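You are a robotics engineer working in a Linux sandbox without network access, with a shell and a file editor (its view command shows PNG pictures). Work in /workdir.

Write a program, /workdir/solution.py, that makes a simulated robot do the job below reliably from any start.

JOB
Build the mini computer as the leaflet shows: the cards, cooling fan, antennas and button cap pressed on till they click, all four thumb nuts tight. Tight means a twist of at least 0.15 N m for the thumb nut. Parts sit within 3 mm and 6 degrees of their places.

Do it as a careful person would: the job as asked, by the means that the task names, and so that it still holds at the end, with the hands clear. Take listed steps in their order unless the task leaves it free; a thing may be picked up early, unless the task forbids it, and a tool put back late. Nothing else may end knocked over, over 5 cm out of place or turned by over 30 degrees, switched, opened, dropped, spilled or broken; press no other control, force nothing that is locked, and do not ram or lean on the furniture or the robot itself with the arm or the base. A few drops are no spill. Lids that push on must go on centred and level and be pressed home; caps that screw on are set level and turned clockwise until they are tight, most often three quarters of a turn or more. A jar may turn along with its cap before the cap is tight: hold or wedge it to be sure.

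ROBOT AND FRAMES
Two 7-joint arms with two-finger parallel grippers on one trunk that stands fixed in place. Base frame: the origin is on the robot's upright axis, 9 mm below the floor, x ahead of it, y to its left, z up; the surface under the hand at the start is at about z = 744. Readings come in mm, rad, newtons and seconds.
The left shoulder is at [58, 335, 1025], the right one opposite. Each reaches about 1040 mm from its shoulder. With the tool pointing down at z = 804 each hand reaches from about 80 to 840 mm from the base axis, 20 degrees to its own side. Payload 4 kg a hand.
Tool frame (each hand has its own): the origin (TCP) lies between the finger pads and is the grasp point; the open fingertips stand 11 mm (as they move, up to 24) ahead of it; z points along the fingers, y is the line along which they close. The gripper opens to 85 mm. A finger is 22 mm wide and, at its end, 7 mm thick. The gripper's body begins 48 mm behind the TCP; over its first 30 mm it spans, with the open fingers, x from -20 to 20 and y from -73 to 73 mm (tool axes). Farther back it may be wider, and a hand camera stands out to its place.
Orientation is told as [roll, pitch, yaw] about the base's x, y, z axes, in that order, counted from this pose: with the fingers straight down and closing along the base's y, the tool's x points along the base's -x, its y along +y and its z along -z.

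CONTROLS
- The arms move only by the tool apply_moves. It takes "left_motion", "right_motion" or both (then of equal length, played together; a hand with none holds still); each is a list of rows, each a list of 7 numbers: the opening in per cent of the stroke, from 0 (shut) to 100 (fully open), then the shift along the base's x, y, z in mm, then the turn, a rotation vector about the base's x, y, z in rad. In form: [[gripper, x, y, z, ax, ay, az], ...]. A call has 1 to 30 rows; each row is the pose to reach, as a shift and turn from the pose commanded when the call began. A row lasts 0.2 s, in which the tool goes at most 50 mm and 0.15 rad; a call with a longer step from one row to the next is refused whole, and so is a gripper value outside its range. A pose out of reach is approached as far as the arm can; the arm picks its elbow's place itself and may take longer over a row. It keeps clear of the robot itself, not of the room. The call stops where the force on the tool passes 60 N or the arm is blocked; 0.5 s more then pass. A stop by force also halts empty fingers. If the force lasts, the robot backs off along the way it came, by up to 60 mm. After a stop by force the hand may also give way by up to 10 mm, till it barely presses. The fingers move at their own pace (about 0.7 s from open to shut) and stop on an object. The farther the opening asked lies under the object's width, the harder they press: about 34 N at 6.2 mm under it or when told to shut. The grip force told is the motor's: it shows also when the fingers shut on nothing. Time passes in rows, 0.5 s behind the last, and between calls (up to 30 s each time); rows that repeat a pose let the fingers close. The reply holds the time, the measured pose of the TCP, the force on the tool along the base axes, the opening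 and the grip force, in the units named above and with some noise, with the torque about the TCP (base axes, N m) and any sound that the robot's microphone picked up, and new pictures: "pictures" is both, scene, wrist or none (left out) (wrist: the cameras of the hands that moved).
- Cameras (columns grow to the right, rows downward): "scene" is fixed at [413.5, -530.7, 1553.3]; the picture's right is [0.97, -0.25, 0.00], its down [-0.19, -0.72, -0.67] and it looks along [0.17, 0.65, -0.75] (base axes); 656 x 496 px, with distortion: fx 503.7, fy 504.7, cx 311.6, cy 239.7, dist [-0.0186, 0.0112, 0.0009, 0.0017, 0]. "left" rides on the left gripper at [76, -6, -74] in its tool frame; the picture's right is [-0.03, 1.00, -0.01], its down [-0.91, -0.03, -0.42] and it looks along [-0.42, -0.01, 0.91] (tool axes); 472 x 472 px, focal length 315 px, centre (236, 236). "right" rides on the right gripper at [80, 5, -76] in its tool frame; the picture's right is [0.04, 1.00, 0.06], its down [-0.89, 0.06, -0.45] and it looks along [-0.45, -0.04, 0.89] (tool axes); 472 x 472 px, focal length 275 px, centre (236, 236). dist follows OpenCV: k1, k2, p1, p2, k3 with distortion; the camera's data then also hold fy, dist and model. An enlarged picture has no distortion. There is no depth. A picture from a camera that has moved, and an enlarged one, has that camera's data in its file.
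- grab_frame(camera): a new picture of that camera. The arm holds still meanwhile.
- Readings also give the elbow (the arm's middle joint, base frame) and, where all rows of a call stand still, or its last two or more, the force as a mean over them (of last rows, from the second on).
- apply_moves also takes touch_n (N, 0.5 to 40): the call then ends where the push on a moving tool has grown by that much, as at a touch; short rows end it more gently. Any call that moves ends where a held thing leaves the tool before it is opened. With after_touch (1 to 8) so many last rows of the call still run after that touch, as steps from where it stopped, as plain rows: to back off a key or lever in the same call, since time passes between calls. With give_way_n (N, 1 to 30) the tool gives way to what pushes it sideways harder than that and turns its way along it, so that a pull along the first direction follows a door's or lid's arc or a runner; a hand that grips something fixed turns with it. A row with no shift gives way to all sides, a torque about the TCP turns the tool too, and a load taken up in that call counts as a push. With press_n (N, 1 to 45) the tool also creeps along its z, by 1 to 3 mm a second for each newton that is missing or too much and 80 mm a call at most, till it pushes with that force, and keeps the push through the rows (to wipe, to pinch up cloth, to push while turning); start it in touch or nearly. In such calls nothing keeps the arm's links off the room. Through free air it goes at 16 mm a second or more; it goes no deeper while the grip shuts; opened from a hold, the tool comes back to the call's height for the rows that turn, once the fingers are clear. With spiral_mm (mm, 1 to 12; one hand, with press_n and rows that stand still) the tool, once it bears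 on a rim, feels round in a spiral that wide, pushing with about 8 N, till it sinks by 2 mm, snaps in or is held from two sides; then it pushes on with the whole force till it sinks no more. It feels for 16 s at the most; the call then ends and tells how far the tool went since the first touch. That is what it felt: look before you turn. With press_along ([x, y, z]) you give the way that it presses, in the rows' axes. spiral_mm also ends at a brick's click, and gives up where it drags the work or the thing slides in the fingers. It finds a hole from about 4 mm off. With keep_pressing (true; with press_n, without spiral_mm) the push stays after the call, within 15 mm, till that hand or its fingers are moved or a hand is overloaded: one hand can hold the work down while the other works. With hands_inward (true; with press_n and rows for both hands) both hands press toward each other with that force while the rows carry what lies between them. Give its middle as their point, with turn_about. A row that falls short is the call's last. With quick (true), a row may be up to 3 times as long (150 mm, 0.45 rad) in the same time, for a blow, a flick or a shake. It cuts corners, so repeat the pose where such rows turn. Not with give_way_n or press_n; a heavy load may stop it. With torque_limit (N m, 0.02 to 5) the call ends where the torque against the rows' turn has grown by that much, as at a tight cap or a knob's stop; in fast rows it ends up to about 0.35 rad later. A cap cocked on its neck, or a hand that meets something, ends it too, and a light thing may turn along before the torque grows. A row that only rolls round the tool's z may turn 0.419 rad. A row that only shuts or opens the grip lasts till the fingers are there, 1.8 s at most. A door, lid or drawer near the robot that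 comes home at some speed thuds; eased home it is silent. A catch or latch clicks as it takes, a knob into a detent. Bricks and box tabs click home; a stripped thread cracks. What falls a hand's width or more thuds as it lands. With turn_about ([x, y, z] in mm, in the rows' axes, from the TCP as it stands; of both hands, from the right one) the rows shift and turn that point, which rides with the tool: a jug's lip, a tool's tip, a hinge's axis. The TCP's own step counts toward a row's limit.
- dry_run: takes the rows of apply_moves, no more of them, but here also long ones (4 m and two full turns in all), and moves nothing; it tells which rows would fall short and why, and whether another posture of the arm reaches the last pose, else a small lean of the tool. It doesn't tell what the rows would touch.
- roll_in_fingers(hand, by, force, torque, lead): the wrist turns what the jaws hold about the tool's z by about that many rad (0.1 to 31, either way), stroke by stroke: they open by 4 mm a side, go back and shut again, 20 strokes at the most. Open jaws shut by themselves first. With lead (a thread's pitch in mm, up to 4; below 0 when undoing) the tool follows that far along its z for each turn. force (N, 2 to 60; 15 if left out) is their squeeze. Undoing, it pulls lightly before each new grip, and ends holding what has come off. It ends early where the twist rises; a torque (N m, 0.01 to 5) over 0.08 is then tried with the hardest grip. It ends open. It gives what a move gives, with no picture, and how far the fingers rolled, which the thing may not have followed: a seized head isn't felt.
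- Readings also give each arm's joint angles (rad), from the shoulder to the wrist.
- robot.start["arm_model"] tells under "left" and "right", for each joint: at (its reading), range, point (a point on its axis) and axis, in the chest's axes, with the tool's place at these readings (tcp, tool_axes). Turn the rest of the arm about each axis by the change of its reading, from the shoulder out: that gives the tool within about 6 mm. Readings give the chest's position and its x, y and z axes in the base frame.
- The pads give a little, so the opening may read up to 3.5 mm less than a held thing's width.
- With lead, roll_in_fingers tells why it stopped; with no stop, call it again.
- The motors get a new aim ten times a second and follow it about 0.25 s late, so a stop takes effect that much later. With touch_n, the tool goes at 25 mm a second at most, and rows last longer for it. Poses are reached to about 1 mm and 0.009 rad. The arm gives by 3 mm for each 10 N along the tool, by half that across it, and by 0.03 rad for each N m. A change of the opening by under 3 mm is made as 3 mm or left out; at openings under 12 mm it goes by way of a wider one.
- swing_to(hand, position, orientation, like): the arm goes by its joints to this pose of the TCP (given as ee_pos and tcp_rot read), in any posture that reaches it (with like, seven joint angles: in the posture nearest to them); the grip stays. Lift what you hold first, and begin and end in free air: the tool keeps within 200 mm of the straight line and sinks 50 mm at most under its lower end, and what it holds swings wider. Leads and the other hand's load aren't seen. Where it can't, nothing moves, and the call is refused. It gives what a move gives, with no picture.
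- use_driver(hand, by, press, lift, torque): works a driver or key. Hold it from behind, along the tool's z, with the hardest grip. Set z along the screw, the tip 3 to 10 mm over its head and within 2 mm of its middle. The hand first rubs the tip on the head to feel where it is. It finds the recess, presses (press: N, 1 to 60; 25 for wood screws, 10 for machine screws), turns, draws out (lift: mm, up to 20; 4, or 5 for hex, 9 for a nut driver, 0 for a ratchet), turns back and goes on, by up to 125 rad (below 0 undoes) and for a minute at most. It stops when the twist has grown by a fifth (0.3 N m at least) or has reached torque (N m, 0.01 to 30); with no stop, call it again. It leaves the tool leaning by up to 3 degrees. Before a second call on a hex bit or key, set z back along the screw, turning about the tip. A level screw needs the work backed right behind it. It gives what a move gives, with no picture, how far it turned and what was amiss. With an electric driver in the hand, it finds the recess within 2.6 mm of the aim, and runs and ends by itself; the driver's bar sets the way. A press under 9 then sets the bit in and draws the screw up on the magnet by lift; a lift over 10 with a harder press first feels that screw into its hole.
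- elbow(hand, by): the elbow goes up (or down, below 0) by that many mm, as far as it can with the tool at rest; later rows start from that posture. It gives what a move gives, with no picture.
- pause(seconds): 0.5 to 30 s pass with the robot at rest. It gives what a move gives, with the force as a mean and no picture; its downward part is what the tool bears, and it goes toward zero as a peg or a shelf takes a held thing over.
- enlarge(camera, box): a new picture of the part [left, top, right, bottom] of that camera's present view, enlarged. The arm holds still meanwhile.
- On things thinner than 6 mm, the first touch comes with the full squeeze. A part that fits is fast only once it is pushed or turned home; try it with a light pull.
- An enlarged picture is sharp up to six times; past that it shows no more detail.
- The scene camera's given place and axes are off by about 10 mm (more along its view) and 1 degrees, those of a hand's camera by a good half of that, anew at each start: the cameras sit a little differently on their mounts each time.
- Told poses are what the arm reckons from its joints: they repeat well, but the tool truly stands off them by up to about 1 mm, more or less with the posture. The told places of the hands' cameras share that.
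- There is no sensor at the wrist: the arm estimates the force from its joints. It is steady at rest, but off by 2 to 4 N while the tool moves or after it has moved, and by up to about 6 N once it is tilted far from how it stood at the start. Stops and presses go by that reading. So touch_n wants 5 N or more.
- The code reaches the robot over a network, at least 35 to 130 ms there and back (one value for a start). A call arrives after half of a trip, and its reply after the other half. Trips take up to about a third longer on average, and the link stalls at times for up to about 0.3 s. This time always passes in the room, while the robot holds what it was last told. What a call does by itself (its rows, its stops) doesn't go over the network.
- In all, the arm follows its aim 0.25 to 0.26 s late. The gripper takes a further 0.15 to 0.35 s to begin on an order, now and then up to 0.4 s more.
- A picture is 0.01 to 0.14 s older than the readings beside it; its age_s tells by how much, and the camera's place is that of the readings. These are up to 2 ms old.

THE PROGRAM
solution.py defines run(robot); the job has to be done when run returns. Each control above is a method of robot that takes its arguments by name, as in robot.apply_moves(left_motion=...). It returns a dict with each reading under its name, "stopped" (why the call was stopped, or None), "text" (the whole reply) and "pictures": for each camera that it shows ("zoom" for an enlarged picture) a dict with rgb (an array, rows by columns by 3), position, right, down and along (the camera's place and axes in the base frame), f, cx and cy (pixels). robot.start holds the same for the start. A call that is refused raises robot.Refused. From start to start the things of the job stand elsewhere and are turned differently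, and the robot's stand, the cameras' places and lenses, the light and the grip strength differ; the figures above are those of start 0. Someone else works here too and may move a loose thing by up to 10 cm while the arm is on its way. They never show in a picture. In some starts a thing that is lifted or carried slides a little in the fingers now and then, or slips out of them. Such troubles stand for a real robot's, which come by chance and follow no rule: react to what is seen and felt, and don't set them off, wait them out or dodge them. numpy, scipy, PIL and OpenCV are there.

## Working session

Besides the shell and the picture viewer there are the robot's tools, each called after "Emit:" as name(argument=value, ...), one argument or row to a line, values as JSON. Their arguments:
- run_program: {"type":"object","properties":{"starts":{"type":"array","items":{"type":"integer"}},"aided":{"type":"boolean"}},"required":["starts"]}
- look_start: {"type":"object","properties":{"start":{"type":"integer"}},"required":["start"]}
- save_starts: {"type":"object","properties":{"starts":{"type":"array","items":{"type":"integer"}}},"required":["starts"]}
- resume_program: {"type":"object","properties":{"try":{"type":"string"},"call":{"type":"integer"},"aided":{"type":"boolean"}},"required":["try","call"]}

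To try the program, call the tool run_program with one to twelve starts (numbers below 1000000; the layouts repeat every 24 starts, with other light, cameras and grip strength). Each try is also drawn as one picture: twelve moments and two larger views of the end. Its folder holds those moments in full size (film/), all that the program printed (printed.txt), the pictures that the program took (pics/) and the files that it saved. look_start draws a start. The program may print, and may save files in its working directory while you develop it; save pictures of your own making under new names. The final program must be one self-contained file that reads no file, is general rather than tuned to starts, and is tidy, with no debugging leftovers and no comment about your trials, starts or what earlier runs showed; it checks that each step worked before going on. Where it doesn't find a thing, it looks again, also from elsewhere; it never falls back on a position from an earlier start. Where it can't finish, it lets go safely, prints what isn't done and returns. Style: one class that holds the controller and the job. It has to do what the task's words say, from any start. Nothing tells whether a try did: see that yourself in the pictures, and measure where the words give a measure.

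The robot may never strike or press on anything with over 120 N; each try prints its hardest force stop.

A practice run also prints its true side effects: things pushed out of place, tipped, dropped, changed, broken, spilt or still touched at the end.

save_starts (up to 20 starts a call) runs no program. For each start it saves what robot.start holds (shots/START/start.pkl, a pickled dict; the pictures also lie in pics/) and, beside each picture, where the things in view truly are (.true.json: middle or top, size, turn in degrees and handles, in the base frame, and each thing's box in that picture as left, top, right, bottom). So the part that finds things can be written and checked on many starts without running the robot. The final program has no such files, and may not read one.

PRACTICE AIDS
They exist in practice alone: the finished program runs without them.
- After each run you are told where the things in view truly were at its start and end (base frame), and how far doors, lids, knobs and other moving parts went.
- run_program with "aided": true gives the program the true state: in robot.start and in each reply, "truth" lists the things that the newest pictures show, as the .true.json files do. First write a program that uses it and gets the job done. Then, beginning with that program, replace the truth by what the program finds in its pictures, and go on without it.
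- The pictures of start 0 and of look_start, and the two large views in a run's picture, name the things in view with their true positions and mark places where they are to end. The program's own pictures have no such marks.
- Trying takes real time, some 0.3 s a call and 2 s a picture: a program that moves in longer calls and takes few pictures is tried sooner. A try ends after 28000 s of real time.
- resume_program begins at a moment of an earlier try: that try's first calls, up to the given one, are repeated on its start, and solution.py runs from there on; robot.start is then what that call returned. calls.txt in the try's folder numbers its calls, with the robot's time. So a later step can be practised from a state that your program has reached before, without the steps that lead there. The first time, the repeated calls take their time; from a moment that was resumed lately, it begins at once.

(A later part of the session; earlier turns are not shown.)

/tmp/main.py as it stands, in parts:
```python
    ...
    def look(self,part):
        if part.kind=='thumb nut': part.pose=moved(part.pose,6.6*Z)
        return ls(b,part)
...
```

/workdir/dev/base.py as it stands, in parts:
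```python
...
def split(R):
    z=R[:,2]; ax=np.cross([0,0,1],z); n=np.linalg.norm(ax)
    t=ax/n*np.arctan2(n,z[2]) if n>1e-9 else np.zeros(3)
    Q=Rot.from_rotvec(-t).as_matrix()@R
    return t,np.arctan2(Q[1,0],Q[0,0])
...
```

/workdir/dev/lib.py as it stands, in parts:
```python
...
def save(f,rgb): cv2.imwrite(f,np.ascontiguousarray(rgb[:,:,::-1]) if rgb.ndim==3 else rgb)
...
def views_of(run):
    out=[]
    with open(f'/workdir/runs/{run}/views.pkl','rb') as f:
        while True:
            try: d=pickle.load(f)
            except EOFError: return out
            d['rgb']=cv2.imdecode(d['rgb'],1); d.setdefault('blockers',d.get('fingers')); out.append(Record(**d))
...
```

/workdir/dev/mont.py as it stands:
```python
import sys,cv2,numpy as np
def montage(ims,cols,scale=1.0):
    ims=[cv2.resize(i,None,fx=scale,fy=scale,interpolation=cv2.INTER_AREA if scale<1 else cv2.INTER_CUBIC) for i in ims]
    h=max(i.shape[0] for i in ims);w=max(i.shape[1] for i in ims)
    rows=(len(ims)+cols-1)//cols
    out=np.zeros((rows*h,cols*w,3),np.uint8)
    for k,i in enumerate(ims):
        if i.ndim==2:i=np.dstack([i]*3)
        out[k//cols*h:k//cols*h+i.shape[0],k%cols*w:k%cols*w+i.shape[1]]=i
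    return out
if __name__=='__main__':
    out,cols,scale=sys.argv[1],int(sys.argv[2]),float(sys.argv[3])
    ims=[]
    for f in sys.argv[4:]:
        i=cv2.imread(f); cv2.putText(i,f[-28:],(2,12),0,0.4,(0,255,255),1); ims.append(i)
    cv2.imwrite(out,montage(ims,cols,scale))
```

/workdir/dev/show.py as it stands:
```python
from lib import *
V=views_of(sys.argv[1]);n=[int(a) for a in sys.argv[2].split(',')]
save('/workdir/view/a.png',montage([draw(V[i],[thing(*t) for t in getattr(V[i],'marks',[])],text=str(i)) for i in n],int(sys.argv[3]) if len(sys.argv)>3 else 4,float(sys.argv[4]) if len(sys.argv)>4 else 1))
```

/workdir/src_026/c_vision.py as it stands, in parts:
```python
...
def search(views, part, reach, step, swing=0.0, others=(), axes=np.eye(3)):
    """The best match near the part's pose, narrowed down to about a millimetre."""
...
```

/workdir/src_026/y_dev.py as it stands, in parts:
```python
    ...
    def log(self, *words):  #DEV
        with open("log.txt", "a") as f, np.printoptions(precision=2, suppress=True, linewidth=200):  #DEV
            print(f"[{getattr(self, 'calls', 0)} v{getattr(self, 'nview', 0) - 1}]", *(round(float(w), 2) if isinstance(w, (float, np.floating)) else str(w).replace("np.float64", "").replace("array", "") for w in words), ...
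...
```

```bash
cd /workdir && cat dev/lg.sh; grep -n "DROP\|=====" runs/027_start14/log.txt | head -14 | cut -c1-80; n=$(grep -n "DROP cooling" runs/027_start14/log.txt | cut -d: -f1); dev/lg.sh 027_start14 $n $((n+42)) 190
```

```text
#!/bin/bash
# lg.sh RUN from to [width] : terse log
awk -v a=$2 -v b=$3 '{n=substr($1,2)+0; if(n>=a&&n<=b)print}' /workdir/runs/$1/log.txt | sed 's/hardest press of base, trunk or arm so far: [0-9]* N\( | \)\?//' | sed 's/stops so far: [0-9]*\(, the hardest at [0-9]* N\)\?\( | \)\?//' | grep -v '] [a-z_]* $\|apply_moves stopped in row [0-9]* (\w* hand): TOUCH\|lookout\|doubt\|stops so far: [0-9]*\(, the hardest at [0-9]* N\)\?$' | sed 's/(\([0-9.]*\))/\1/g; s/\.0\([],]\)/\1/g' | cut -c1-${4:-170}
15:[50 v21] ===== main board
30:[97 v34] ===== processor
43:[123 v42] ===== memory stick
55:[145 v47] ===== memory stick
79:[203 v59] ===== network card
93:[226 v64] ===== storage card
104:[245 v69] ===== heat sink
117:[272 v77] ===== cooling fan
123:[284 v80] DROP cooling fan [597.9 292.2 860.3]
126:[287 v80] ===== again
150:[330 v92] ===== again
168:[348 v95] ===== again
192:[382 v102] ===== again
210:[400 v105] ===== again
[123 v42] work main board [-0.27  0.23] -0.07 0.59 0.92 460
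[123 v42] seated processor [-0.38  0.5   0.61] 0.0 0.55 0.85 1.17 0.88 0.85
[123 v42] ===== memory stick
[123 v42] plan left 2 0.61 [ 705.53 -117.08  737.29] -2.99 [ 0.05 -0.3   0.  ] 4.65
[128 v44] look memory stick [-1.11  1.68 -1.65] 0.0 0.54 0.78 1.46 0.78 0.78
[133 v44] gripped 4.9 4.65 70.9 [0.08 0.01 0.69]
[135 v45] hold memory stick [-0.25 -0.   -0.77] 0.0 0.89 w 4.9
[137 v46] hold memory stick [-0.17  0.    0.65] -0.0 0.89 w 4.9
[138 v47] work main board [-0.94  1.59] 0.17 0.48 0.84 425
[141 v47] touch [ 0.31 -0.27 -0.91] [-0.5, 0.5, 3.5]
[142 v47] apply_moves heard: snap
[142 v47] press 22 [646.2 158.5 787.8] [-1.8, 2.3, 21.4]
[145 v47] ===== memory stick
[145 v47] grasps 242
[145 v47] plan left 0 7.14 [ 710.46 -152.79  737.29] -1.43 [-0.78 -0.11  0.  ] 65.83
[149 v49] look memory stick [-0.51  1.65 -1.23] 0.0 0.65 0.77 6.68 0.63 0.77
[154 v49] gripped 65.5 65.83 63.5 [-0.02  0.24 -1.62]
[156 v50] hold memory stick [ 0.11 -0.   -0.31] -0.0 0.83 w 65.5
[156 v50] aside [489.32 -30.68 731.87] [0.71 0.71 0.  ] 0.79 [-0.56  0.56  0.  ]
[160 v51] hold memory stick [0.93 0.   0.1 ] -0.0 0.98 w 65.5
[163 v51] grasps 186
[163 v51] plan right 0 3.2 [489.32 -30.68 731.87] -2.36 [0. 0. 0.] 65.83
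```

```bash
cd /workdir && dev/lg.sh 027_start14 164 204 150;  dev/lg.sh 027_start14 284 349 170; echo; grep "DROP button" runs/027_start22/log.txt; cat > dev/tr.py <<'EOF'
# tr.py RUN KIND from to : true poses of a kind in the views of calls from..to (changes only)
from lib import *
last=None
for v in views_of(sys.argv[1]):
    if int(sys.argv[3])<=v.call<=int(sys.argv[4]):
        T=[(tuple(int(x) for x in t['centre']),t.get('tilt',0),t.get('yaw')) for t in v.truth or [] if t['name']==sys.argv[2]]
        new=[t for t in T if t not in (last or [])]
        if new: print(v.call,'v%d'%v.number,*new);last=(last or [])+new
EOF
cd dev; python3 tr.py 027_start14 'cooling fan' 284 349
```

```text
[169 v53] look memory stick [-0.37 -1.1   0.71] 91.53 0.68 0.94 91.53 0.94 0.34
[174 v53] gripped 65.5 65.83 72.9 [ 0.34  0.17 -0.61]
[176 v54] hold memory stick [-0.08 -0.   -0.08] 0.0 0.81 w 65.5
[176 v54] hand over [460.     0.   879.55] [18.473342959072212, 18.473342959072212]
[182 v56] shown [-0.57  2.06 -0.43] [ 1.39  0.43 -0.1 ] 0.78
[187 v56] gripped 4.9 4.65 70.7 [-0.36 -0.46  0.06]
[190 v57] hold memory stick [ 0.29 -0.   -0.35] 0.0 0.99 w 4.9
[195 v58] hold memory stick [-0.47 -0.    0.  ] 0.0 0.82 w 4.9
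[196 v59] work main board [ 1.31 -1.25] 0.3 0.47 0.84 481
[199 v59] touch [ 0.33 -0.45  0.69] [-2.1, 0.1, 4.8]
[200 v59] apply_moves heard: snap
[200 v59] press 22 [660.9 175.8 786.6] [-2, -1.4, 19.4]
[203 v59] ===== network card
[203 v59] plan right 2 0.42 [ 635.71 -162.95  737.29] -1.44 [ 0.15  0.02 -0.  ] 4.65
[284 v80] DROP cooling fan [597.9 292.2 860.3]
[285 v80] apply_moves heard: thud
[286 v80] TROUBLE dropped
[287 v80] ===== again
[294 v83] cooling fan [([583, 287, 735], 0, 0.59, 0.93), ([643, 166, 763], 80, 0.48, 0.54), ([689, 153, 746], 2, 0.29, 0.59), ([645, 165, 798], 88, 0.35, 0.46)]
[301 v86] cooling fan [([584, 287, 735], 0, 0.71, 0.95), ([585, 288, 736], 7, 0.52, 0.47)]
[301 v86] plan left 2 0.1 [583.52 287.27 729.51] -2.5 [ 0. -0.  0.] 48.21
[305 v88] look cooling fan [-0.65 -0.32 -0.67] 0.0 0.65 0.79 0.43 0.79 0.79
[310 v88] gripped 48.3 48.21 72.8 [0.45 0.37 0.28]
[312 v89] hold cooling fan [ 0.52 -0.   -0.23] 0.0 0.77 w 48.3
[314 v90] hold cooling fan [-0.53 -0.    0.16] 0.0 0.97 w 48.3
[315 v91] work main board [-0.04  0.8 ] 0.06 0.43 0.82 304
[316 v92] mark heat sink [-0.27  0.18] 0.09 0.69 119
[319 v92] touch [ 0.08  0.17 -0.81] [-1.5, -1.3, 4.4]
[320 v92] press 22 [627.9 110.  797.3] [-1.9, -0.1, 22]
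[321 v92] press 35 [628.9 109.7 796.9] [-2.8, 0.1, 34.4]
[322 v92] press 41 [628.8 109.8 796.7] [-3.1, 0.6, 40.5]
[323 v92] press 45 [628.6 109.9 796.5] [-2.7, 0.8, 43.7]
[324 v92] apply_moves the left tool went since the first touch: [-1.9, 0, 0]
[324 v92] spiral [ 1.38 -1.33 -1.61] [-0.6, -3.4, 7.8]
[325 v92] press 22 [628.  109.5 796.4] [-1.5, -1.7, 21.5]
[326 v92] press 35 [628.3 109.3 796.4] [-4.2, 0, 35.2]
[327 v92] press 41 [628.3 109.3 796.3] [-2.7, -0.1, 39.7]
[328 v92] press 45 [628.2 109.4 796.3] [-2.2, -0.5, 43.3]
[328 v92] TROUBLE the cooling fan doesn't go into its seat
[330 v92] ===== again
[332 v93] hold cooling fan [-0.68 -0.   -0.18] -0.0 0.91 w 48.3
[333 v94] work main board [-2.93  0.16] -0.05 0.35 0.85 285
[334 v95] mark heat sink [ 0.56 -0.16] -0.06 0.65 111
[337 v95] touch [ 0.14  0.14 -1.23] [-0.7, -2.1, 3.9]
[338 v95] press 22 [624.8 110.5 796. ] [-0.8, -1.1, 21]
[339 v95] press 35 [624.8 110.5 795.8] [-2.7, -0.8, 34.6]
[340 v95] press 41 [624.7 110.5 795.6] [-2.1, -0.6, 40]
[341 v95] press 45 [624.6 110.6 795.5] [-1.5, -1, 43.8]
[342 v95] apply_moves the left tool went since the first touch: [3.4, 0.5, 0.1]
[342 v95] spiral [ 5.14  0.24 -1.53] [-1.8, 2.4, 7.4]
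[343 v95] press 22 [630.3 109.  795.5] [-3.4, 1.8, 22.1]
[344 v95] press 35 [631.3 108.6 795.4] [-2.2, 1.4, 35.2]
[345 v95] press 41 [631.2 108.7 795.4] [-2.1, 1.3, 40.4]
[346 v95] press 45 [631.1 108.7 795.3] [-1.9, 0.8, 44.4]
[346 v95] TROUBLE the cooling fan doesn't go into its seat
[348 v95] ===== again
[348 v95] aside [400.     0.   729.55] [0. 0. 1.] 2.36 [0. 0. 0.]

[856 v237] DROP button cap [732.4 382.3 779.4]
290 v81 ((584, 286, 734), 180, 127.0)
312 v89 ((583, 287, 759), 180, 127.0)
314 v90 ((572, 109, 836), 180, 65.0)
332 v93 ((571, 110, 836), 179, 65.0)
```

```bash
cd /workdir && dev/lg.sh 027_start22 856 960 190 | grep -v "press [234]\|hold \|work "; cd dev; python3 tr.py 027_start22 'button cap' 856 960; python3 - <<'EOF'
from lib import *
A=views_of('027_start14');B=views_of('027_start22')
ims=[cv2.resize((255*(v.rgb/255)**.7).astype(np.uint8),(330,330)) for v in [A[78],A[79],A[84],A[87],B[241],B[242],B[244],B[245]]]
save('/workdir/view/a.png',np.vstack([np.hstack(ims[:4]),np.hstack(ims[4:])]))
EOF
```

```text
[856 v237] DROP button cap [732.4 382.3 779.4]
[859 v238] TROUBLE the button cap has slipped out
[860 v238] ===== again
[867 v241] button cap [([727, 383, 733], 3, 0.68, 0.96), ([727, 383, 733], 67, 0.63, 0.92)]
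[873 v244] button cap [([727, 383, 733], 1, 0.73, 1.0), ([727, 383, 733], 1, 0.73, 1.0), ([727, 383, 733], 1, 0.73, 1.0), ([727, 383, 733], 1, 0.73, 0.99)]
[873 v244] plan left 2 0.21 [727.33 382.87 727.88] -3.1 [ 0.01  0.   -0.  ] 16.8
[877 v246] look button cap [ 0.14  0.04 -0.19] 0.0 0.71 1.0 0.63 1.0 1.0
[882 v246] gripped 16.6 16.8 94.1 [ 0.11 -0.66 -0.03]
[891 v249] touch [ 0.2  -0.11  7.5 ] [0.1, 2.3, 1.6]
[892 v249] apply_moves the left tool went since the first touch: [0.3, -1.9, 0.1]
[892 v249] spiral [ 0.4  -2.11  7.7 ] [2.9, 2.8, 9.8]
[892 v249] TROUBLE the button cap doesn't go into its seat
[894 v249] ===== again
[900 v251] touch [ 0.56 -0.69  7.04] [-0.4, 0, 3.1]
[901 v251] apply_moves the left tool went since the first touch: [8.6, -3.6, -6.6] | stopped in row 7 (left hand): it sank and bears again, or is held from two sides; the commanded pose is n
[901 v251] spiral [ 9.36 -4.49  0.64] [-1.4, -1.1, 2.2]
[906 v251] apply_moves the left tool went since the first touch: [3.9, 0.6, 0.2]
[906 v251] spiral [17.06 -5.69  0.74] [-1.8, 3.7, 9.7]
[910 v251] TROUBLE the button cap doesn't go into its seat
[912 v251] ===== again
[912 v251] aside [380.    20.   726.41] [0. 0. 1.] 2.36 [0. 0. 0.]
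[917 v252] plan left 2 0.1 [380.    20.   726.41] 2.36 [0. 0. 0.] 16.8
[921 v254] look button cap [ 0.65 -0.18  0.65] 0.0 0.72 1.0 0.74 1.0 1.0
[926 v254] gripped 16.6 16.8 94.2 [0.81 0.16 0.9 ]
[934 v257] touch [ 0.61 -0.95  8.13] [-0.9, 0.2, 0.6]
[935 v257] apply_moves the left tool went since the first touch: [0, -2.6, 0]
[935 v257] spiral [ 0.51 -3.45  8.13] [2.6, 2.5, 6.2]
[935 v257] TROUBLE the button cap doesn't go into its seat
[937 v257] ===== again
[943 v259] touch [ 1.32 -0.2   8.45] [0.1, 0, 1.9]
[944 v259] apply_moves the left tool went since the first touch: [-0.8, 4.2, -0.1]
[944 v259] spiral [0.52 3.9  8.55] [-4.6, -1.2, 11.4]
[949 v259] apply_moves the left tool went since the first touch: [6.4, 1.5, -3.6]
[949 v259] spiral [9.72 4.5  4.65] [0.4, 3.1, 8.9]
[953 v259] TROUBLE the button cap doesn't go into its seat
[955 v259] ===== again
[955 v259] aside [380.    40.   726.41] [0. 0. 1.] 2.36 [0. 0. 0.]
[960 v260] plan left 2 0.08 [380.    40.   726.41] 2.36 [0. 0. 0.] 16.8
```

View /workdir/view/a.png

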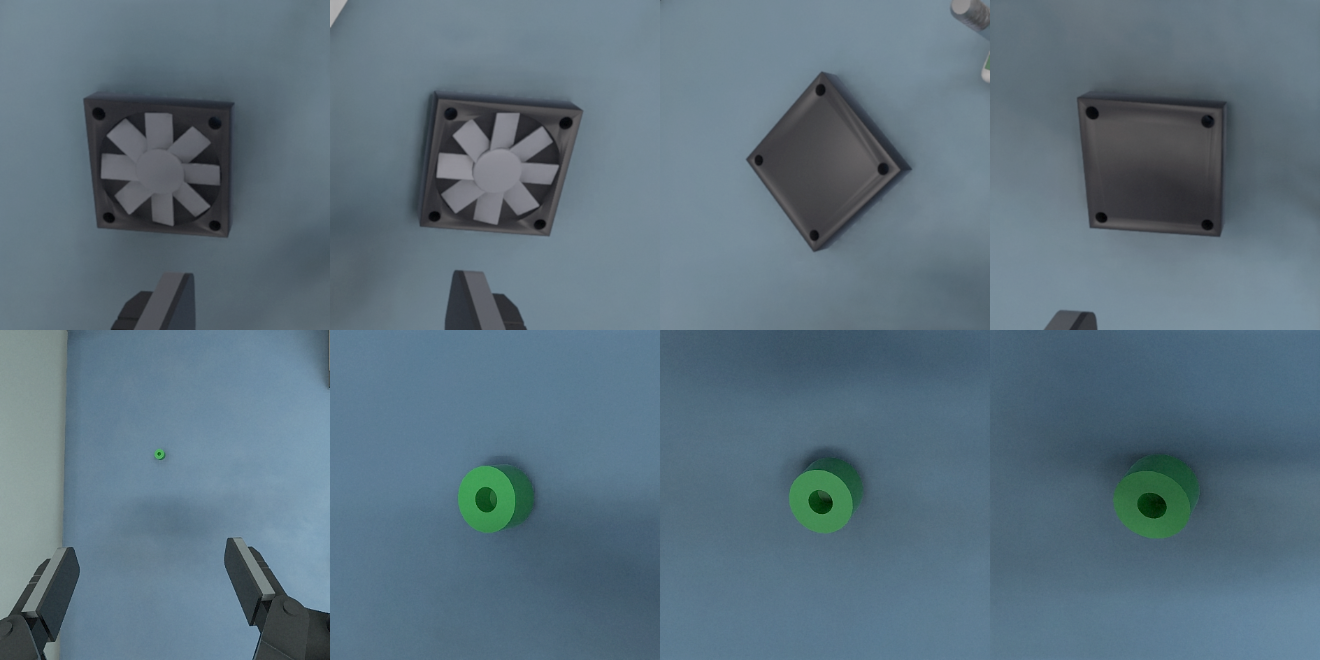

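```bash
cd /workdir && grep "left the tool" runs/027_start13/log.txt | cut -c1-40; dev/lg.sh 027_start13 195 330 170 | grep -v "press [234]\|work \|=====" | head -44; cd dev; python3 tr.py 027_start13 'memory stick' 190 330
```

```text
[72 v27] apply_moves stopped in row 5 (r
[72 v27] TROUBLE stopped in row 5 (right
[246 v80] apply_moves heard: thud | stop
[246 v80] TROUBLE stopped in row 14 (rig
[270 v88] apply_moves stopped in row 2 (
[290 v92] apply_moves stopped in row 2 (
[196 v66] fingertips [ 0.01 -0.09  0.6 ] [1.1, 1.9, 2.8]
[197 v66] rubbed [0.3 0.2 0.9] [-0.5, 1.1, 2.6]
[203 v69] seated processor [ 1.98 -2.15  1.47] 0.0 0.47 0.76 1.7 0.59 0.76
[205 v69] fingertips [0.29 0.25 0.4 ] [-0.4, 2.2, 3.3]
[206 v69] rubbed [-0.2  1.   1. ] [0.7, 2.5, 4]
[212 v72] seated processor [ 2.02 -1.96  1.67] 0.0 0.48 0.77 3.88 0.77 0.77
[212 v72] plan right 2 0.14 [ 734.07 -382.62  736.07] 3.02 [0. 0. 0.] 4.46
[216 v74] look memory stick [-1.33 -4.89  0.99] 0.0 0.51 0.7 1.53 0.67 0.7
[221 v74] gripped 4.4 4.46 79.0 [ 0.01  0.   -0.18]
[223 v75] hold memory stick [-0.14  0.    0.06] 0.0 1.0 w 4.4
[225 v76] hold memory stick [-0.7  -0.    0.22] 0.0 0.64 w 4.4
[229 v77] touch [-0.09  0.31  2.64] [-0.7, 1.3, 3.5]
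[230 v77] apply_moves the right tool went since the first touch: [-0.3, -2.4, -0.1]
[230 v77] spiral [ 0.11 -2.09  2.34] [4.2, -0.5, 9.9]
[231 v77] apply_moves heard: snap
[234 v77] plan right 2 0.82 [ 739.03 -350.12  736.07] 3.01 [-0.02 -0.15  0.  ] 4.46
[238 v79] look memory stick [-2.31 -3.3   0.36] 0.0 0.55 0.67 1.73 0.62 0.67
[243 v79] gripped 4.8 4.46 78.6 [-0.26  0.32  0.88]
[245 v80] hold memory stick [ 0.08 -0.    0.37] 0.0 1.0 w 4.4
[246 v80] apply_moves heard: thud | stopped in row 14 (right hand): the held thing left the tool; the commanded pose is now the measured one
[246 v80] TROUBLE stopped in row 14 (right hand): the held thing left the tool; the commanded pose is now the measured one
[253 v83] memory stick [([647, -234, 741], 88, 0.6, 0.86), ([647, -234, 741], 88, 0.6, 0.86), ([605, -97, 752], 179, 0.32, 0.63), ([542, -113, 749], 106, 0.35, 0.51)]
[261 v86] memory stick [([646, -234, 741], 90, 0.71, 0.91), ([646, -234, 741], 90, 0.71, 0.91), ([646, -234, 741], 90, 0.71, 0.9), ([646, -234, 741], 90, 0.71, 0.9)]
[261 v86] grasps 63
[261 v86] plan right 0 5.83 [ 639.73 -247.01  740.54] 2.66 [ 0. -0.  0.] 27.84
[265 v88] look memory stick [-0.    0.23  0.56] 91.59 0.72 0.91 91.59 0.91 0.21
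[270 v88] apply_moves stopped in row 2 (right hand): the held thing left the tool; the commanded pose is now the measured one
[270 v88] gripped 18.0 27.84 0.0 [0.17 0.49 2.16]
[271 v88] TROUBLE the fingers missed the memory stick
[272 v88] grasps 71
[272 v88] plan right 0 7.84 [ 639.85 -246.84  741.53] 2.67 [-0.02  0.01  0.  ] 27.84
[276 v90] look memory stick [-2.89 -2.17 -1.63] 94.19 0.54 0.94 94.19 0.94 0.18
[280 v90] gripped 20.8 27.84 23.0 [ 0.01 -0.28  0.67]
[281 v90] TROUBLE the fingers missed the memory stick
[282 v90] grasps 93
[282 v90] plan right 0 9.86 [ 635.26 -247.95  740.64] 2.53 [-0.06  0.04  0.  ] 27.84
[286 v92] look memory stick [-4.24 -6.62 -0.05] 92.33 0.68 0.93 92.33 0.93 0.19
[290 v92] apply_moves stopped in row 2 (right hand): the held thing left the tool; the commanded pose is now the measured one
[290 v92] gripped 17.6 27.84 0.0 [0.37 0.01 0.7 ]
[291 v92] TROUBLE the fingers missed the memory stick
[292 v92] grasps 0
[292 v92] rake right [ 639.31 -242.74  747.71] [63.07 -3.8   0.03] -1.48 [ 0.05 -0.3   0.  ]
[295 v92] TROUBLE the fingertips found nothing to press on
[296 v92] grasps 0
190 v64 ((738, -354, 751), 2, -98.0) ((733, -388, 751), 1, 82.0)
223 v75 ((738, -353, 751), 2, -98.0) ((733, -387, 775), 0, 82.0)
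225 v76 ((550, -122, 842), 0, 153.0)
236 v78 ((550, -124, 762), 0, 153.0)
245 v80 ((738, -353, 775), 1, -98.0)
249 v81 ((647, -234, 741), 90, -27.0)
274 v89 ((644, -236, 740), 92, -29.0) ((548, -121, 762), 0, 151.0)
284 v91 ((640, -243, 739), 90, -34.0) ((548, -120, 762), 0, 150.0)
319 v93 ((633, -246, 731), 90, -125.0) ((520, -76, 762), 0, 127.0)
```

```bash
cd /workdir/dev && cat > t_pinch.py <<'EOF'
import glob,re,sys
for f in sorted(glob.glob(f'/workdir/runs/{sys.argv[1]}/log.txt')):
    plan=look=None;out=[]
    for l in open(f):
        w=l.split()
        if w[2:3]==['plan']: plan=l if w[4]=='0' else None;look=None
        if w[2:3]==['look'] and plan: look=l
        if w[2:3]==['gripped'] and plan and look and re.search('card|stick',look):
            lean=[float(x) for x in re.findall(r'\[([^\]]*)\]',plan)[-1].split()]
            z=float(l.rstrip().rstrip(']').split()[-1].lstrip('['))
            out.append(f"{'+' if abs(float(w[3])-float(w[4]))<4 else 'MISS'} {look.split()[3][0]} w{float(w[4]):.0f} c{float(plan.split()[5]):.1f} l{(lean[0]**2+lean[1]**2)**.5:.1f} z{z:.1f}");plan=None
    if out: print(f.split('/')[3],' | '.join(out[:12]))
EOF
python3 t_pinch.py '02[567]*' | cut -c1-330
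```

```text
025_start0 + m w67 c3.7 l0.0 z0.6
025_start12 + m w66 c4.4 l0.3 z1.0
025_start2 MISS n w42 c3.2 l0.0 z6.4 | + n w42 c5.2 l0.0 z0.8
025_start3 + m w64 c6.4 l0.8 z4.4 | + m w64 c3.2 l0.0 z3.5
025_start4 + s w60 c3.6 l0.3 z3.2
025_start6 MISS n w43 c3.7 l0.0 z5.8 | + n w29 c3.3 l0.0 z0.5 | + n w43 c3.2 l0.0 z0.8
026_start1 MISS m w64 c3.4 l0.0 z15.6 | MISS m w64 c5.5 l0.0 z9.7 | MISS m w64 c7.3 l0.1 z11.1 | + m w64 c3.2 l0.0 z1.4
026_start10 + n w42 c3.4 l0.0 z-0.0
026_start16 + s w31 c6.2 l0.3 z-0.2
026_start17 + m w65 c3.4 l0.0 z1.7
026_start18 + n w42 c3.2 l0.0 z1.0
026_start19 + m w65 c3.3 l0.0 z1.0
026_start20 + m w64 c7.2 l0.3 z0.8 | + m w64 c3.1 l0.0 z0.8 | + m w64 c4.3 l0.3 z2.2
026_start21 + n w28 c3.3 l0.0 z0.0 | + n w42 c3.2 l0.0 z0.8 | + s w28 c8.0 l0.6 z-0.0 | + s w57 c3.2 l0.0 z1.6
026_start22 + m w64 c3.4 l0.0 z0.7 | MISS m w64 c3.1 l0.0 z10.5
026_start23 + s w56 c3.3 l0.0 z0.9
026_start7 + m w65 c3.1 l0.0 z0.2 | + m w65 c3.2 l0.0 z1.0 | MISS n w42 c3.2 l0.1 z4.2 | + n w29 c3.7 l0.0 z0.1 | + n w42 c3.2 l0.0 z0.5
026_start9 + s w57 c5.3 l0.1 z0.7
027_start10 + m w65 c3.8 l0.0 z-0.5
027_start13 MISS m w28 c5.8 l0.0 z2.2 | MISS m w28 c7.8 l0.0 z0.7 | MISS m w28 c9.9 l0.1 z0.7 | + s w28 c3.3 l0.0 z-0.8 | + s w56 c3.1 l0.0 z0.4
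027_start14 + m w66 c7.1 l0.8 z-1.6 | + m w66 c3.2 l0.0 z-0.6
027_start15 MISS m w66 c3.3 l0.0 z-1.1 | MISS m w66 c5.3 l0.0 z-0.2 | MISS m w66 c7.3 l0.0 z-1.2 | + m w66 c3.5 l0.3 z2.2
027_start16 + m w70 c4.2 l0.3 z0.8 | + s w62 c3.3 l0.0 z0.8
027_start18 + n w42 c4.0 l0.0 z-0.8 | + s w29 c4.5 l0.3 z0.2 | + s w57 c3.2 l0.0 z1.3 | + s w57 c3.3 l0.0 z1.1
027_start20 + m w64 c6.6 l0.3 z1.6 | + m w64 c3.2 l0.0 z0.0 | + s w56 c9.0 l0.3 z-0.4 | + s w56 c3.2 l0.0 z0.6
027_start22 + m w64 c4.3 l0.2 z1.8 | + n w41 c5.8 l0.0 z-0.5
027_start3 MISS m w64 c4.8 l0.3 z5.6 | + m w64 c7.0 l0.5 z3.0 | + n w41 c3.2 l0.1 z-0.5
027_start4 + m w68 c3.8 l0.3 z-0.4 | + s w60 c3.3 l0.0 z1.0
027_start8 + n w41 c7.2 l0.8 z-0.7 | + n w41 c3.2 l0.0 z0.2 | + n w41 c3.1 l0.0 z0.2 | + n w41 c3.1 l0.0 z-0.1 | MISS n w41 c3.1 l0.0 z4.7 | + n w28 c3.1 l0.0 z-0.2 | MISS n w41 c3.1 l0.0 z4.8 | + n w28 c3.2 l0.0 z0.1 | + n w41 c3.1 l0.0 z0.2 | + n w41 c3.1 l0.0 z0.2 | MISS n w41 c3.1 l0.0 z1.4 | + n w28 c3.2 l0.0 z-0.1
```

```bash
cd /workdir/dev && python3 - <<'EOF'
from lib import *
A=views_of('027_start13');B=views_of('027_start15')
print([ (v.number,v.call) for v in B[43:62]])
ims=[cv2.resize((255*(v.rgb/255)**.7).astype(np.uint8),(330,330)) for v in [A[84],A[87],A[89],A[91],B[47],B[50],B[52],B[54]]]
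save('/workdir/view/a.png',np.vstack([np.hstack(ims[:4]),np.hstack(ims[4:])]))
EOF
cd ..; dev/lg.sh 027_start15 110 330 170 | grep -v "press [234]\|=====" | head -70
```

```text
[(43, 122), (44, 126), (45, 128), (46, 130), (47, 132), (48, 134), (49, 136), (50, 138), (51, 140), (52, 147), (53, 149), (54, 150), (55, 157), (56, 159), (57, 168), (58, 170), (59, 179), (60, 181), (61, 200)]
[113 v42] look memory stick [-0.74  0.27 -0.28] 0.0 0.55 0.69 1.34 0.69 0.69
[118 v42] gripped 4.8 4.68 79.4 [0.08 0.32 0.28]
[119 v42] DROP memory stick [ 682.3 -340.7  812.6]
[122 v43] TROUBLE the memory stick has slipped out
[130 v46] memory stick [([680, -352, 757], 106, 0.55, 0.86), ([680, -352, 757], 106, 0.55, 0.86), ([680, -352, 757], 106, 0.55, 0.86), ([699, -356, 757], 106, 0.32, 0.56)
[136 v49] memory stick [([680, -352, 756], 108, 0.66, 0.94), ([680, -352, 756], 108, 0.66, 0.94), ([680, -352, 756], 108, 0.66, 0.94), ([680, -352, 756], 108, 0.66, 0.94)
[136 v49] plan right 2 0.07 [ 691.82 -306.27  749.41] 2.91 [0. 0. 0.] 4.68
[140 v51] look memory stick [-0.78 -0.3  -0.49] 0.0 0.57 0.75 1.38 0.75 0.75
[145 v51] gripped 4.8 4.68 79.6 [-0.05  0.45  0.39]
[147 v52] hold memory stick [-0.94 -0.   -0.13] 0.0 1.0 w 4.8
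[149 v53] hold memory stick [-0.23  0.    0.28] 0.0 0.84 w 4.8
[150 v54] work main board [-0.11 -0.05] -0.22 0.58 0.93 465
[153 v54] apply_moves heard: snap | stopped in row 7 (right hand): TOUCH
[153 v54] touch [-0.22  0.11  0.3 ] [0, 1.1, 0.2]
[155 v54] grasps 122
[155 v54] plan right 0 3.34 [ 683.79 -337.61  761.06] -1.81 [-0. -0.  0.] 66.32
[159 v56] look memory stick [-0.62 -0.46 -0.07] 107.8 0.68 0.98 107.8 0.98 0.4
[164 v56] gripped 74.1 66.32 83.0 [ 0.32  0.17 -1.12]
[165 v56] TROUBLE the fingers missed the memory stick
[166 v56] grasps 121
[166 v56] plan right 0 5.27 [ 683.12 -338.05  760.93] -1.81 [-0.   -0.01  0.  ] 66.32
[170 v58] look memory stick [ 0.81 -0.17  0.12] 107.75 0.69 0.99 107.75 0.99 0.33
[175 v58] gripped 74.1 66.32 83.0 [-0.12 -0.11 -0.22]
[176 v58] TROUBLE the fingers missed the memory stick
[177 v58] grasps 121
[177 v58] plan right 0 7.29 [ 683.96 -338.22  761.04] -1.81 [-0.   -0.01  0.  ] 66.32
[181 v60] look memory stick [ 0.76 -0.15  0.07] 107.67 0.68 0.99 107.67 0.99 0.53
[186 v60] gripped 74.1 66.32 82.8 [-0.04  0.05 -1.16]
[187 v60] TROUBLE the fingers missed the memory stick
[188 v60] grasps 0
[188 v60] rake left [ 681.3  -352.45  760.55] [29.04 88.22  1.78] 2.3 [-0.59 -0.54  0.  ]
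[192 v60] fingertips [ 0.83 -0.56  0.24] [2.8, 0.8, 0.3]
[195 v60] TROUBLE neither hand can take the memory stick
[204 v63] gone network card [ 609.41 -322.97  764.62]
[204 v63] gone storage card [ 674.93 -376.67  764.62]
[204 v63] memory stick [([705, -273, 754], 65, 0.39, 0.52), ([704, -274, 755], 73, 0.39, 0.51), ([706, -270, 750], 38, 0.37, 0.36), ([735, -271, 759], 92, 0.25, 0.42)]
[210 v66] memory stick [([705, -273, 754], 64, 0.29, 0.61), ([706, -268, 755], 37, 0.37, 0.47), ([705, -273, 754], 62, 0.3, 0.58), ([705, -273, 754], 65, 0.28, 0.59)]
[216 v69] memory stick [([706, -264, 758], 19, 0.37, 0.53), ([705, -274, 754], 64, 0.31, 0.57), ([704, -274, 754], 65, 0.28, 0.6), ([705, -273, 754], 64, 0.31, 0.55)]
[223 v72] memory stick [([838, -225, 762], 16, 0.17, 0.36), ([839, -221, 762], 16, 0.17, 0.36), ([842, -206, 762], 17, 0.16, 0.35), ([843, -203, 762], 17, 0.16, 0.34)]
[230 v75] memory stick [([857, -112, 762], 8, 0.15, 0.33)]
[237 v78] memory stick [([604, -206, 768], 35, 0.22, 0.3), ([631, -251, 768], 2, 0.12, 0.3), ([631, -251, 768], 178, 0.12, 0.27), ([624, -252, 761], 121, 0.1, 0.22)]
[243 v81] memory stick [([571, -110, 768], 176, 0.28, 0.45), ([571, -111, 768], 175, 0.25, 0.44), ([567, -108, 768], 176, 0.25, 0.43), ([588, -117, 768], 176, 0.23, 0.41)
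[249 v84] memory stick [([611, -178, 765], 29, 0.23, 0.32), ([624, -144, 765], 25, 0.22, 0.32), ([624, -144, 765], 25, 0.21, 0.32), ([614, -180, 774], 153, 0.21, 0.24)]
[255 v87] gone antenna [ 649.83 -495.41  788.57]
[255 v87] gone antenna [ 614.26 -504.26  788.57]
[255 v87] network card [([634, -240, 763], 2, 0.49, 0.79), ([699, -252, 762], 27, 0.34, 0.53), ([699, -256, 768], 145, 0.32, 0.45), ([454, -454, 751], 175, 0.12, 0.23)]
[262 v90] network card [([632, -239, 759], 157, 0.31, 0.33), ([633, -246, 765], 0, 0.23, 0.45), ([633, -243, 765], 19, 0.23, 0.39), ([632, -249, 765], 6, 0.2, 0.36)]
[268 v93] network card [([694, -268, 753], 37, 0.16, 0.4), ([698, -254, 763], 157, 0.15, 0.34), ([682, -265, 755], 149, 0.14, 0.17)]
[275 v96] network card [([458, -449, 758], 138, 0.11, 0.12)]
[281 v99] storage card [([700, -290, 766], 6, 0.27, 0.49), ([626, -234, 760], 105, 0.21, 0.31), ([723, -247, 758], 115, 0.2, 0.28), ([710, -288, 769], 23, 0.13, 0.28)]
[287 v102] storage card [([701, -289, 765], 1, 0.35, 0.66), ([701, -289, 765], 1, 0.35, 0.65), ([701, -289, 765], 1, 0.35, 0.65), ([701, -289, 765], 1, 0.35, 0.65)]
[293 v105] storage card [([619, -244, 759], 43, 0.09, 0.24), ([599, -208, 754], 108, 0.11, 0.13)]
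[299 v108] storage card [([710, -263, 758], 6, 0.21, 0.34), ([701, -273, 754], 65, 0.16, 0.42)]
[306 v111] storage card [([838, -499, 758], 24, 0.09, 0.18), ([828, -501, 769], 130, 0.08, 0.21), ([813, -459, 840], 121, 0.06, 0.14), ([826, -503, 754], 108, 0.05, 0.1)]
[312 v114] storage card [([817, -462, 834], 24, 0.07, 0.21), ([851, -500, 759], 30, 0.03, 0.22), ([850, -508, 750], 107, 0.03, 0.0)]
[319 v117] storage card [([799, -495, 764], 68, 0.03, 0.11), ([799, -495, 767], 43, 0.04, 0.1), ([811, -494, 761], 28, 0.04, 0.07), ([810, -490, 780], 20, 0.02, 0.05)]
[325 v120] storage card [([803, -425, 761], 20, 0.15, 0.31), ([802, -430, 761], 20, 0.14, 0.32), ([795, -413, 753], 12, 0.13, 0.34), ([797, -453, 761], 16, 0.1, 0.28)]
```

View /workdir/view/a.png

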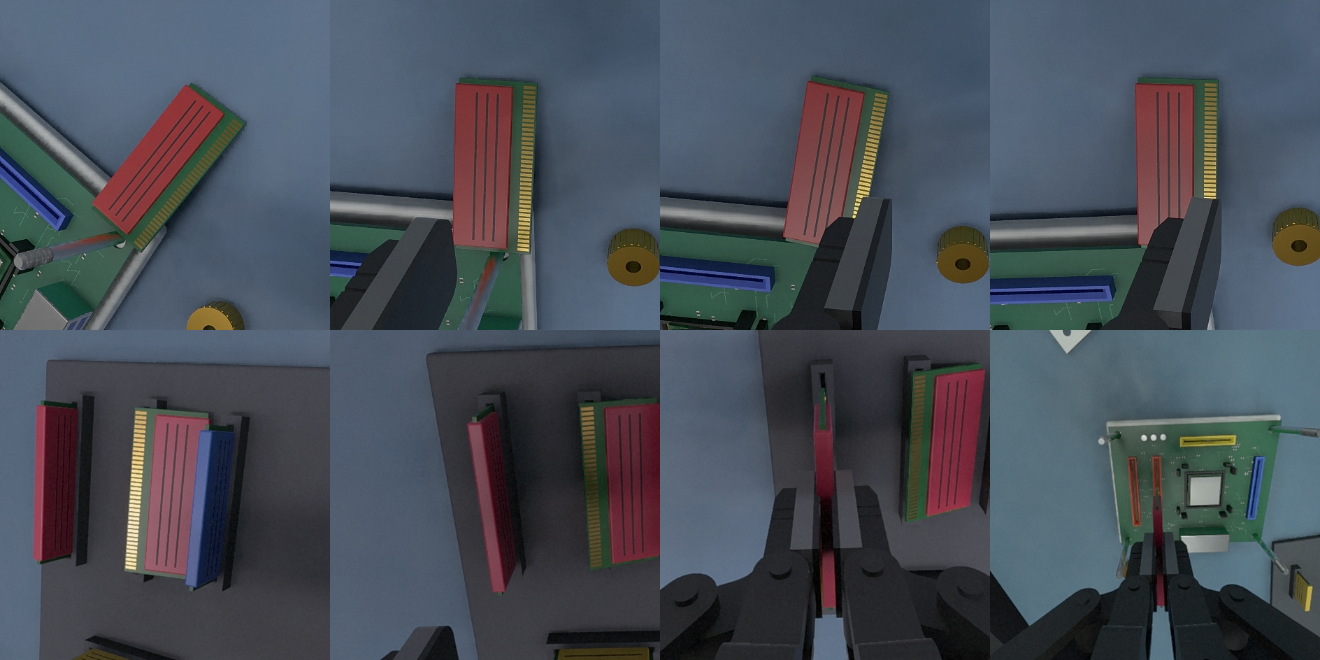

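```bash
cd /workdir; dev/lg.sh 027_start8 110 470 150 | grep -v "press [234]\|===== again\|work \|hold " | head -64; cd dev; python3 tr.py 027_start8 processor 100 470 | head -12
```

```text
[111 v38] DROP processor [589.3  -6.4 853.8]
[114 v39] TROUBLE the processor has slipped out
[122 v42] processor [([683, 63, 751], 20, 0.27, 0.53), ([678, -57, 753], 20, 0.27, 0.49), ([590, 67, 750], 5, 0.27, 0.47), ([617, -8, 760], 10, 0.2, 0
[131 v45] processor [([682, 62, 750], 3, 0.27, 0.39), ([682, 62, 752], 8, 0.24, 0.35), ([687, 70, 758], 62, 0.21, 0.29), ([683, 62, 752], 18, 0.22, 0.
[138 v48] processor [([681, -23, 764], 106, 0.4, 0.49), ([680, -19, 773], 90, 0.33, 0.6), ([677, -36, 749], 93, 0.26, 0.47), ([668, -23, 762], 32, 0.3
[146 v51] processor [([589, 66, 751], 1, 0.26, 0.39), ([589, 66, 751], 1, 0.25, 0.39), ([589, 66, 751], 1, 0.26, 0.37), ([589, 67, 750], 7, 0.26, 0.36
[154 v54] processor [([596, -7, 771], 113, 0.32, 0.41), ([597, -11, 775], 115, 0.23, 0.46), ([635, -8, 756], 19, 0.24, 0.31), ([604, -6, 762], 62, 0.2
[171 v62] processor [([585, -54, 747], 175, 0.27, 0.92), ([687, 1, 748], 50, 0.3, 0.81), ([676, -58, 748], 178, 0.26, 0.66), ([688, 2, 765], 40, 0.26,
[179 v65] processor [([584, -54, 752], 1, 0.26, 0.38), ([584, -54, 752], 1, 0.25, 0.38), ([584, -53, 751], 164, 0.25, 0.36), ([583, -53, 751], 15, 0.2
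[186 v68] processor [([683, -15, 748], 81, 0.45, 0.65), ([681, -1, 766], 77, 0.48, 0.56), ([684, 1, 765], 103, 0.43, 0.48), ([682, -5, 763], 106, 0.4,
[194 v71] processor [([680, -34, 765], 87, 0.34, 0.52), ([680, -31, 765], 84, 0.36, 0.46), ([679, -36, 765], 84, 0.3, 0.49), ([676, -58, 751], 3, 0.25
[202 v74] processor [([683, 63, 749], 10, 0.26, 0.29), ([682, 61, 754], 16, 0.21, 0.3), ([681, 61, 751], 27, 0.19, 0.31), ([682, 63, 751], 25, 0.23, 0
[202 v74] grasps 0
[202 v74] rake left [683.19 -15.4  761.76] [57.37 24.52 -0.32] 2.63 [-0.15 -0.26  0.  ]
[205 v74] fingertips [ 0.5  -0.22 -6.4 ] [0.7, -0.1, 1.1]
[208 v74] TROUBLE neither hand can take the processor
[216 v77] processor [([590, 66, 748], 176, 0.38, 0.73), ([686, -0, 748], 41, 0.32, 0.56), ([588, 67, 751], 14, 0.27, 0.5), ([602, -5, 756], 32, 0.29, 
[224 v80] processor [([590, 65, 749], 180, 0.29, 0.65), ([588, 67, 749], 8, 0.31, 0.4), ([590, 66, 752], 6, 0.23, 0.37), ([590, 66, 752], 2, 0.23, 0.3
[230 v83] processor [([684, -6, 765], 104, 0.41, 0.48), ([680, -4, 767], 73, 0.37, 0.5), ([682, -3, 764], 105, 0.4, 0.45), ([683, 2, 763], 85, 0.4, 0.
[237 v86] processor [([599, -0, 780], 112, 0.18, 0.52), ([603, -6, 760], 59, 0.24, 0.34), ([605, -6, 763], 61, 0.23, 0.32), ([618, -9, 759], 9, 0.21, 
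[243 v89] processor [([769, -155, 766], 0, 0.29, 0.41), ([771, -157, 767], 33, 0.21, 0.32), ([787, -129, 740], 22, 0.2, 0.29), ([770, -151, 771], 32, 
[250 v92] processor [([585, -54, 749], 180, 0.32, 0.6), ([585, -54, 749], 180, 0.28, 0.65), ([585, -54, 752], 1, 0.26, 0.39), ([585, -54, 752], 1, 0.2
[267 v100] processor [([684, 62, 748], 11, 0.35, 0.73), ([677, -58, 748], 178, 0.26, 0.69), ([585, -54, 748], 177, 0.25, 0.7), ([910, -356, 740], 1, 0
[274 v103] processor [([682, 62, 750], 3, 0.28, 0.38), ([683, 64, 751], 17, 0.26, 0.35), ([683, 62, 752], 14, 0.23, 0.37), ([683, 63, 753], 16, 0.22, 
[282 v106] processor [([680, -32, 764], 83, 0.37, 0.5), ([682, -27, 764], 103, 0.37, 0.5), ([680, -37, 765], 84, 0.3, 0.51), ([677, -58, 751], 3, 0.25
[288 v109] processor [([614, -68, 749], 63, 0.27, 0.44), ([585, -54, 752], 2, 0.28, 0.38), ([585, -54, 751], 1, 0.28, 0.38), ([585, -54, 751], 1, 0.27
[296 v112] processor [([909, -355, 743], 4, 0.18, 0.21), ([907, -362, 756], 39, 0.12, 0.27), ([888, -333, 760], 68, 0.11, 0.17)]
[304 v115] processor [([590, 65, 751], 2, 0.26, 0.36), ([588, 66, 749], 9, 0.27, 0.32), ([590, 67, 750], 12, 0.22, 0.37), ([590, 65, 751], 1, 0.26, 0.
[304 v115] TROUBLE the processor can't be found
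[323 v123] processor [([590, 67, 751], 13, 0.29, 0.65), ([677, -58, 748], 179, 0.26, 0.67), ([585, -54, 748], 177, 0.25, 0.67), ([677, -59, 751], 12, 
[330 v126] processor [([589, 66, 750], 3, 0.31, 0.32), ([590, 65, 751], 2, 0.23, 0.36), ([577, 55, 751], 120, 0.22, 0.35), ([590, 67, 750], 10, 0.22, 
[338 v129] processor [([681, -36, 765], 87, 0.37, 0.53), ([682, -28, 764], 103, 0.38, 0.5), ([677, -58, 751], 2, 0.26, 0.39), ([677, -58, 751], 2, 0.2
[344 v132] processor [([585, -54, 749], 179, 0.35, 0.62), ([585, -54, 752], 1, 0.27, 0.38), ([585, -54, 752], 0, 0.27, 0.38), ([583, -44, 765], 46, 0.
[352 v135] processor [([682, 64, 749], 5, 0.29, 0.39), ([682, 62, 750], 3, 0.29, 0.38), ([684, 61, 750], 16, 0.3, 0.35), ([683, 62, 751], 3, 0.26, 0.3
[360 v138] processor [([683, -171, 758], 87, 0.41, 0.66), ([683, -170, 760], 86, 0.43, 0.58), ([684, -176, 761], 81, 0.41, 0.49), ([680, -167, 775], 8
[367 v141] processor [([634, -8, 755], 14, 0.25, 0.29), ([605, -6, 762], 58, 0.2, 0.3), ([605, -6, 762], 60, 0.2, 0.3), ([617, -6, 761], 20, 0.18, 0.3
[367 v141] grasps 0
[367 v141] rake left [ 682.8  -170.64  771.05] [-60.36  48.35   0.55] 2.46 [-0.38 -0.47  0.  ]
[371 v141] fingertips [ 1.19  0.35 -3.24] [-0.1, 0.3, 0.8]
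[373 v141] TROUBLE neither hand can take the processor
[381 v144] processor [([670, 1, 750], 24, 0.35, 0.63), ([670, -16, 751], 141, 0.31, 0.6), ([617, -8, 760], 11, 0.21, 0.47), ([585, -54, 752], 9, 0.22,
[390 v147] processor [([682, -4, 763], 102, 0.51, 0.71), ([682, -1, 764], 101, 0.53, 0.68), ([683, 1, 764], 99, 0.49, 0.66), ([681, -0, 764], 86, 0.42
[390 v147] grasps 49
[390 v147] plan right 0 6.99 [679.68  -3.93 763.71] 3.09 [ 0.1  -0.53  0.  ] 31.48
[396 v149] look processor [-2.19 -6.2  -3.5 ] 100.02 0.39 0.64 100.02 0.64 0.2
[400 v149] TROUBLE the fingers met something beside the processor
[401 v149] grasps 30
[401 v149] plan right 0 7.85 [677.48 -10.1  760.14] 3.1 [ 0.1  -0.27  0.  ] 31.48
[405 v151] look processor [ -3.09  -3.23 -10.77] 102.67 0.7 0.93 102.67 0.93 0.04
[408 v151] TROUBLE the fingers met something beside the processor
[409 v151] grasps 0
[409 v151] rake left [676.66 -13.35 763.38] [57.31 24.65 -0.32] 2.63 [-0.15 -0.26  0.  ]
[413 v151] fingertips [ 0.73 -0.16 -7.82] [0.6, -0.6, 0.4]
[415 v151] TROUBLE neither hand can take the processor
[423 v154] processor [([585, -54, 748], 179, 0.43, 0.91), ([685, 62, 748], 13, 0.32, 0.66), ([585, -55, 752], 16, 0.31, 0.62), ([589, 67, 751], 15, 0.
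[432 v157] processor [([585, -53, 748], 179, 0.36, 0.62), ([585, -53, 751], 1, 0.28, 0.42), ([585, -53, 751], 2, 0.26, 0.44), ([584, -53, 751], 3, 0.2
[440 v160] processor [([683, 62, 751], 2, 0.27, 0.38), ([683, 64, 753], 22, 0.25, 0.34), ([684, 62, 753], 17, 0.22, 0.27), ([684, 62, 753], 18, 0.21, 
[448 v163] processor [([591, 66, 749], 177, 0.31, 0.68), ([591, 66, 749], 177, 0.3, 0.69), ([590, 66, 751], 2, 0.23, 0.29), ([590, 66, 752], 3, 0.23, 
[455 v166] processor [([684, -11, 749], 86, 0.56, 0.84), ([680, -4, 762], 99, 0.37, 0.63), ([683, -16, 763], 83, 0.36, 0.48), ([686, -17, 769], 113, 0
[455 v166] grasps 0
[455 v166] rake left [684.14 -10.93 761.8 ] [56.94 25.47 -0.32] 2.64 [-0.15 -0.26  0.  ]
[459 v166] fingertips [ 0.45 -0.1  -6.34] [-0.1, -0.2, 1]
[462 v166] TROUBLE neither hand can take the processor
[470 v169] processor [([685, 63, 747], 14, 0.32, 0.72), ([588, 67, 751], 14, 0.26, 0.5), ([690, -1, 750], 44, 0.22, 0.49), ([630, -37, 751], 12, 0.23,
101 v36 ((689, -296, 749), 0, -91.0)
110 v38 ((689, -296, 774), 0, -91.0)
114 v39 ((618, -7, 757), 171, -85.0)
403 v150 ((617, -7, 757), 171, -85.0)
419 v152 ((620, -7, 757), 171, -84.0)
```

```bash
cd /workdir/dev && python3 show.py 027_start8 39,41,52,53 4 0.75
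```

```text
(no output)
```

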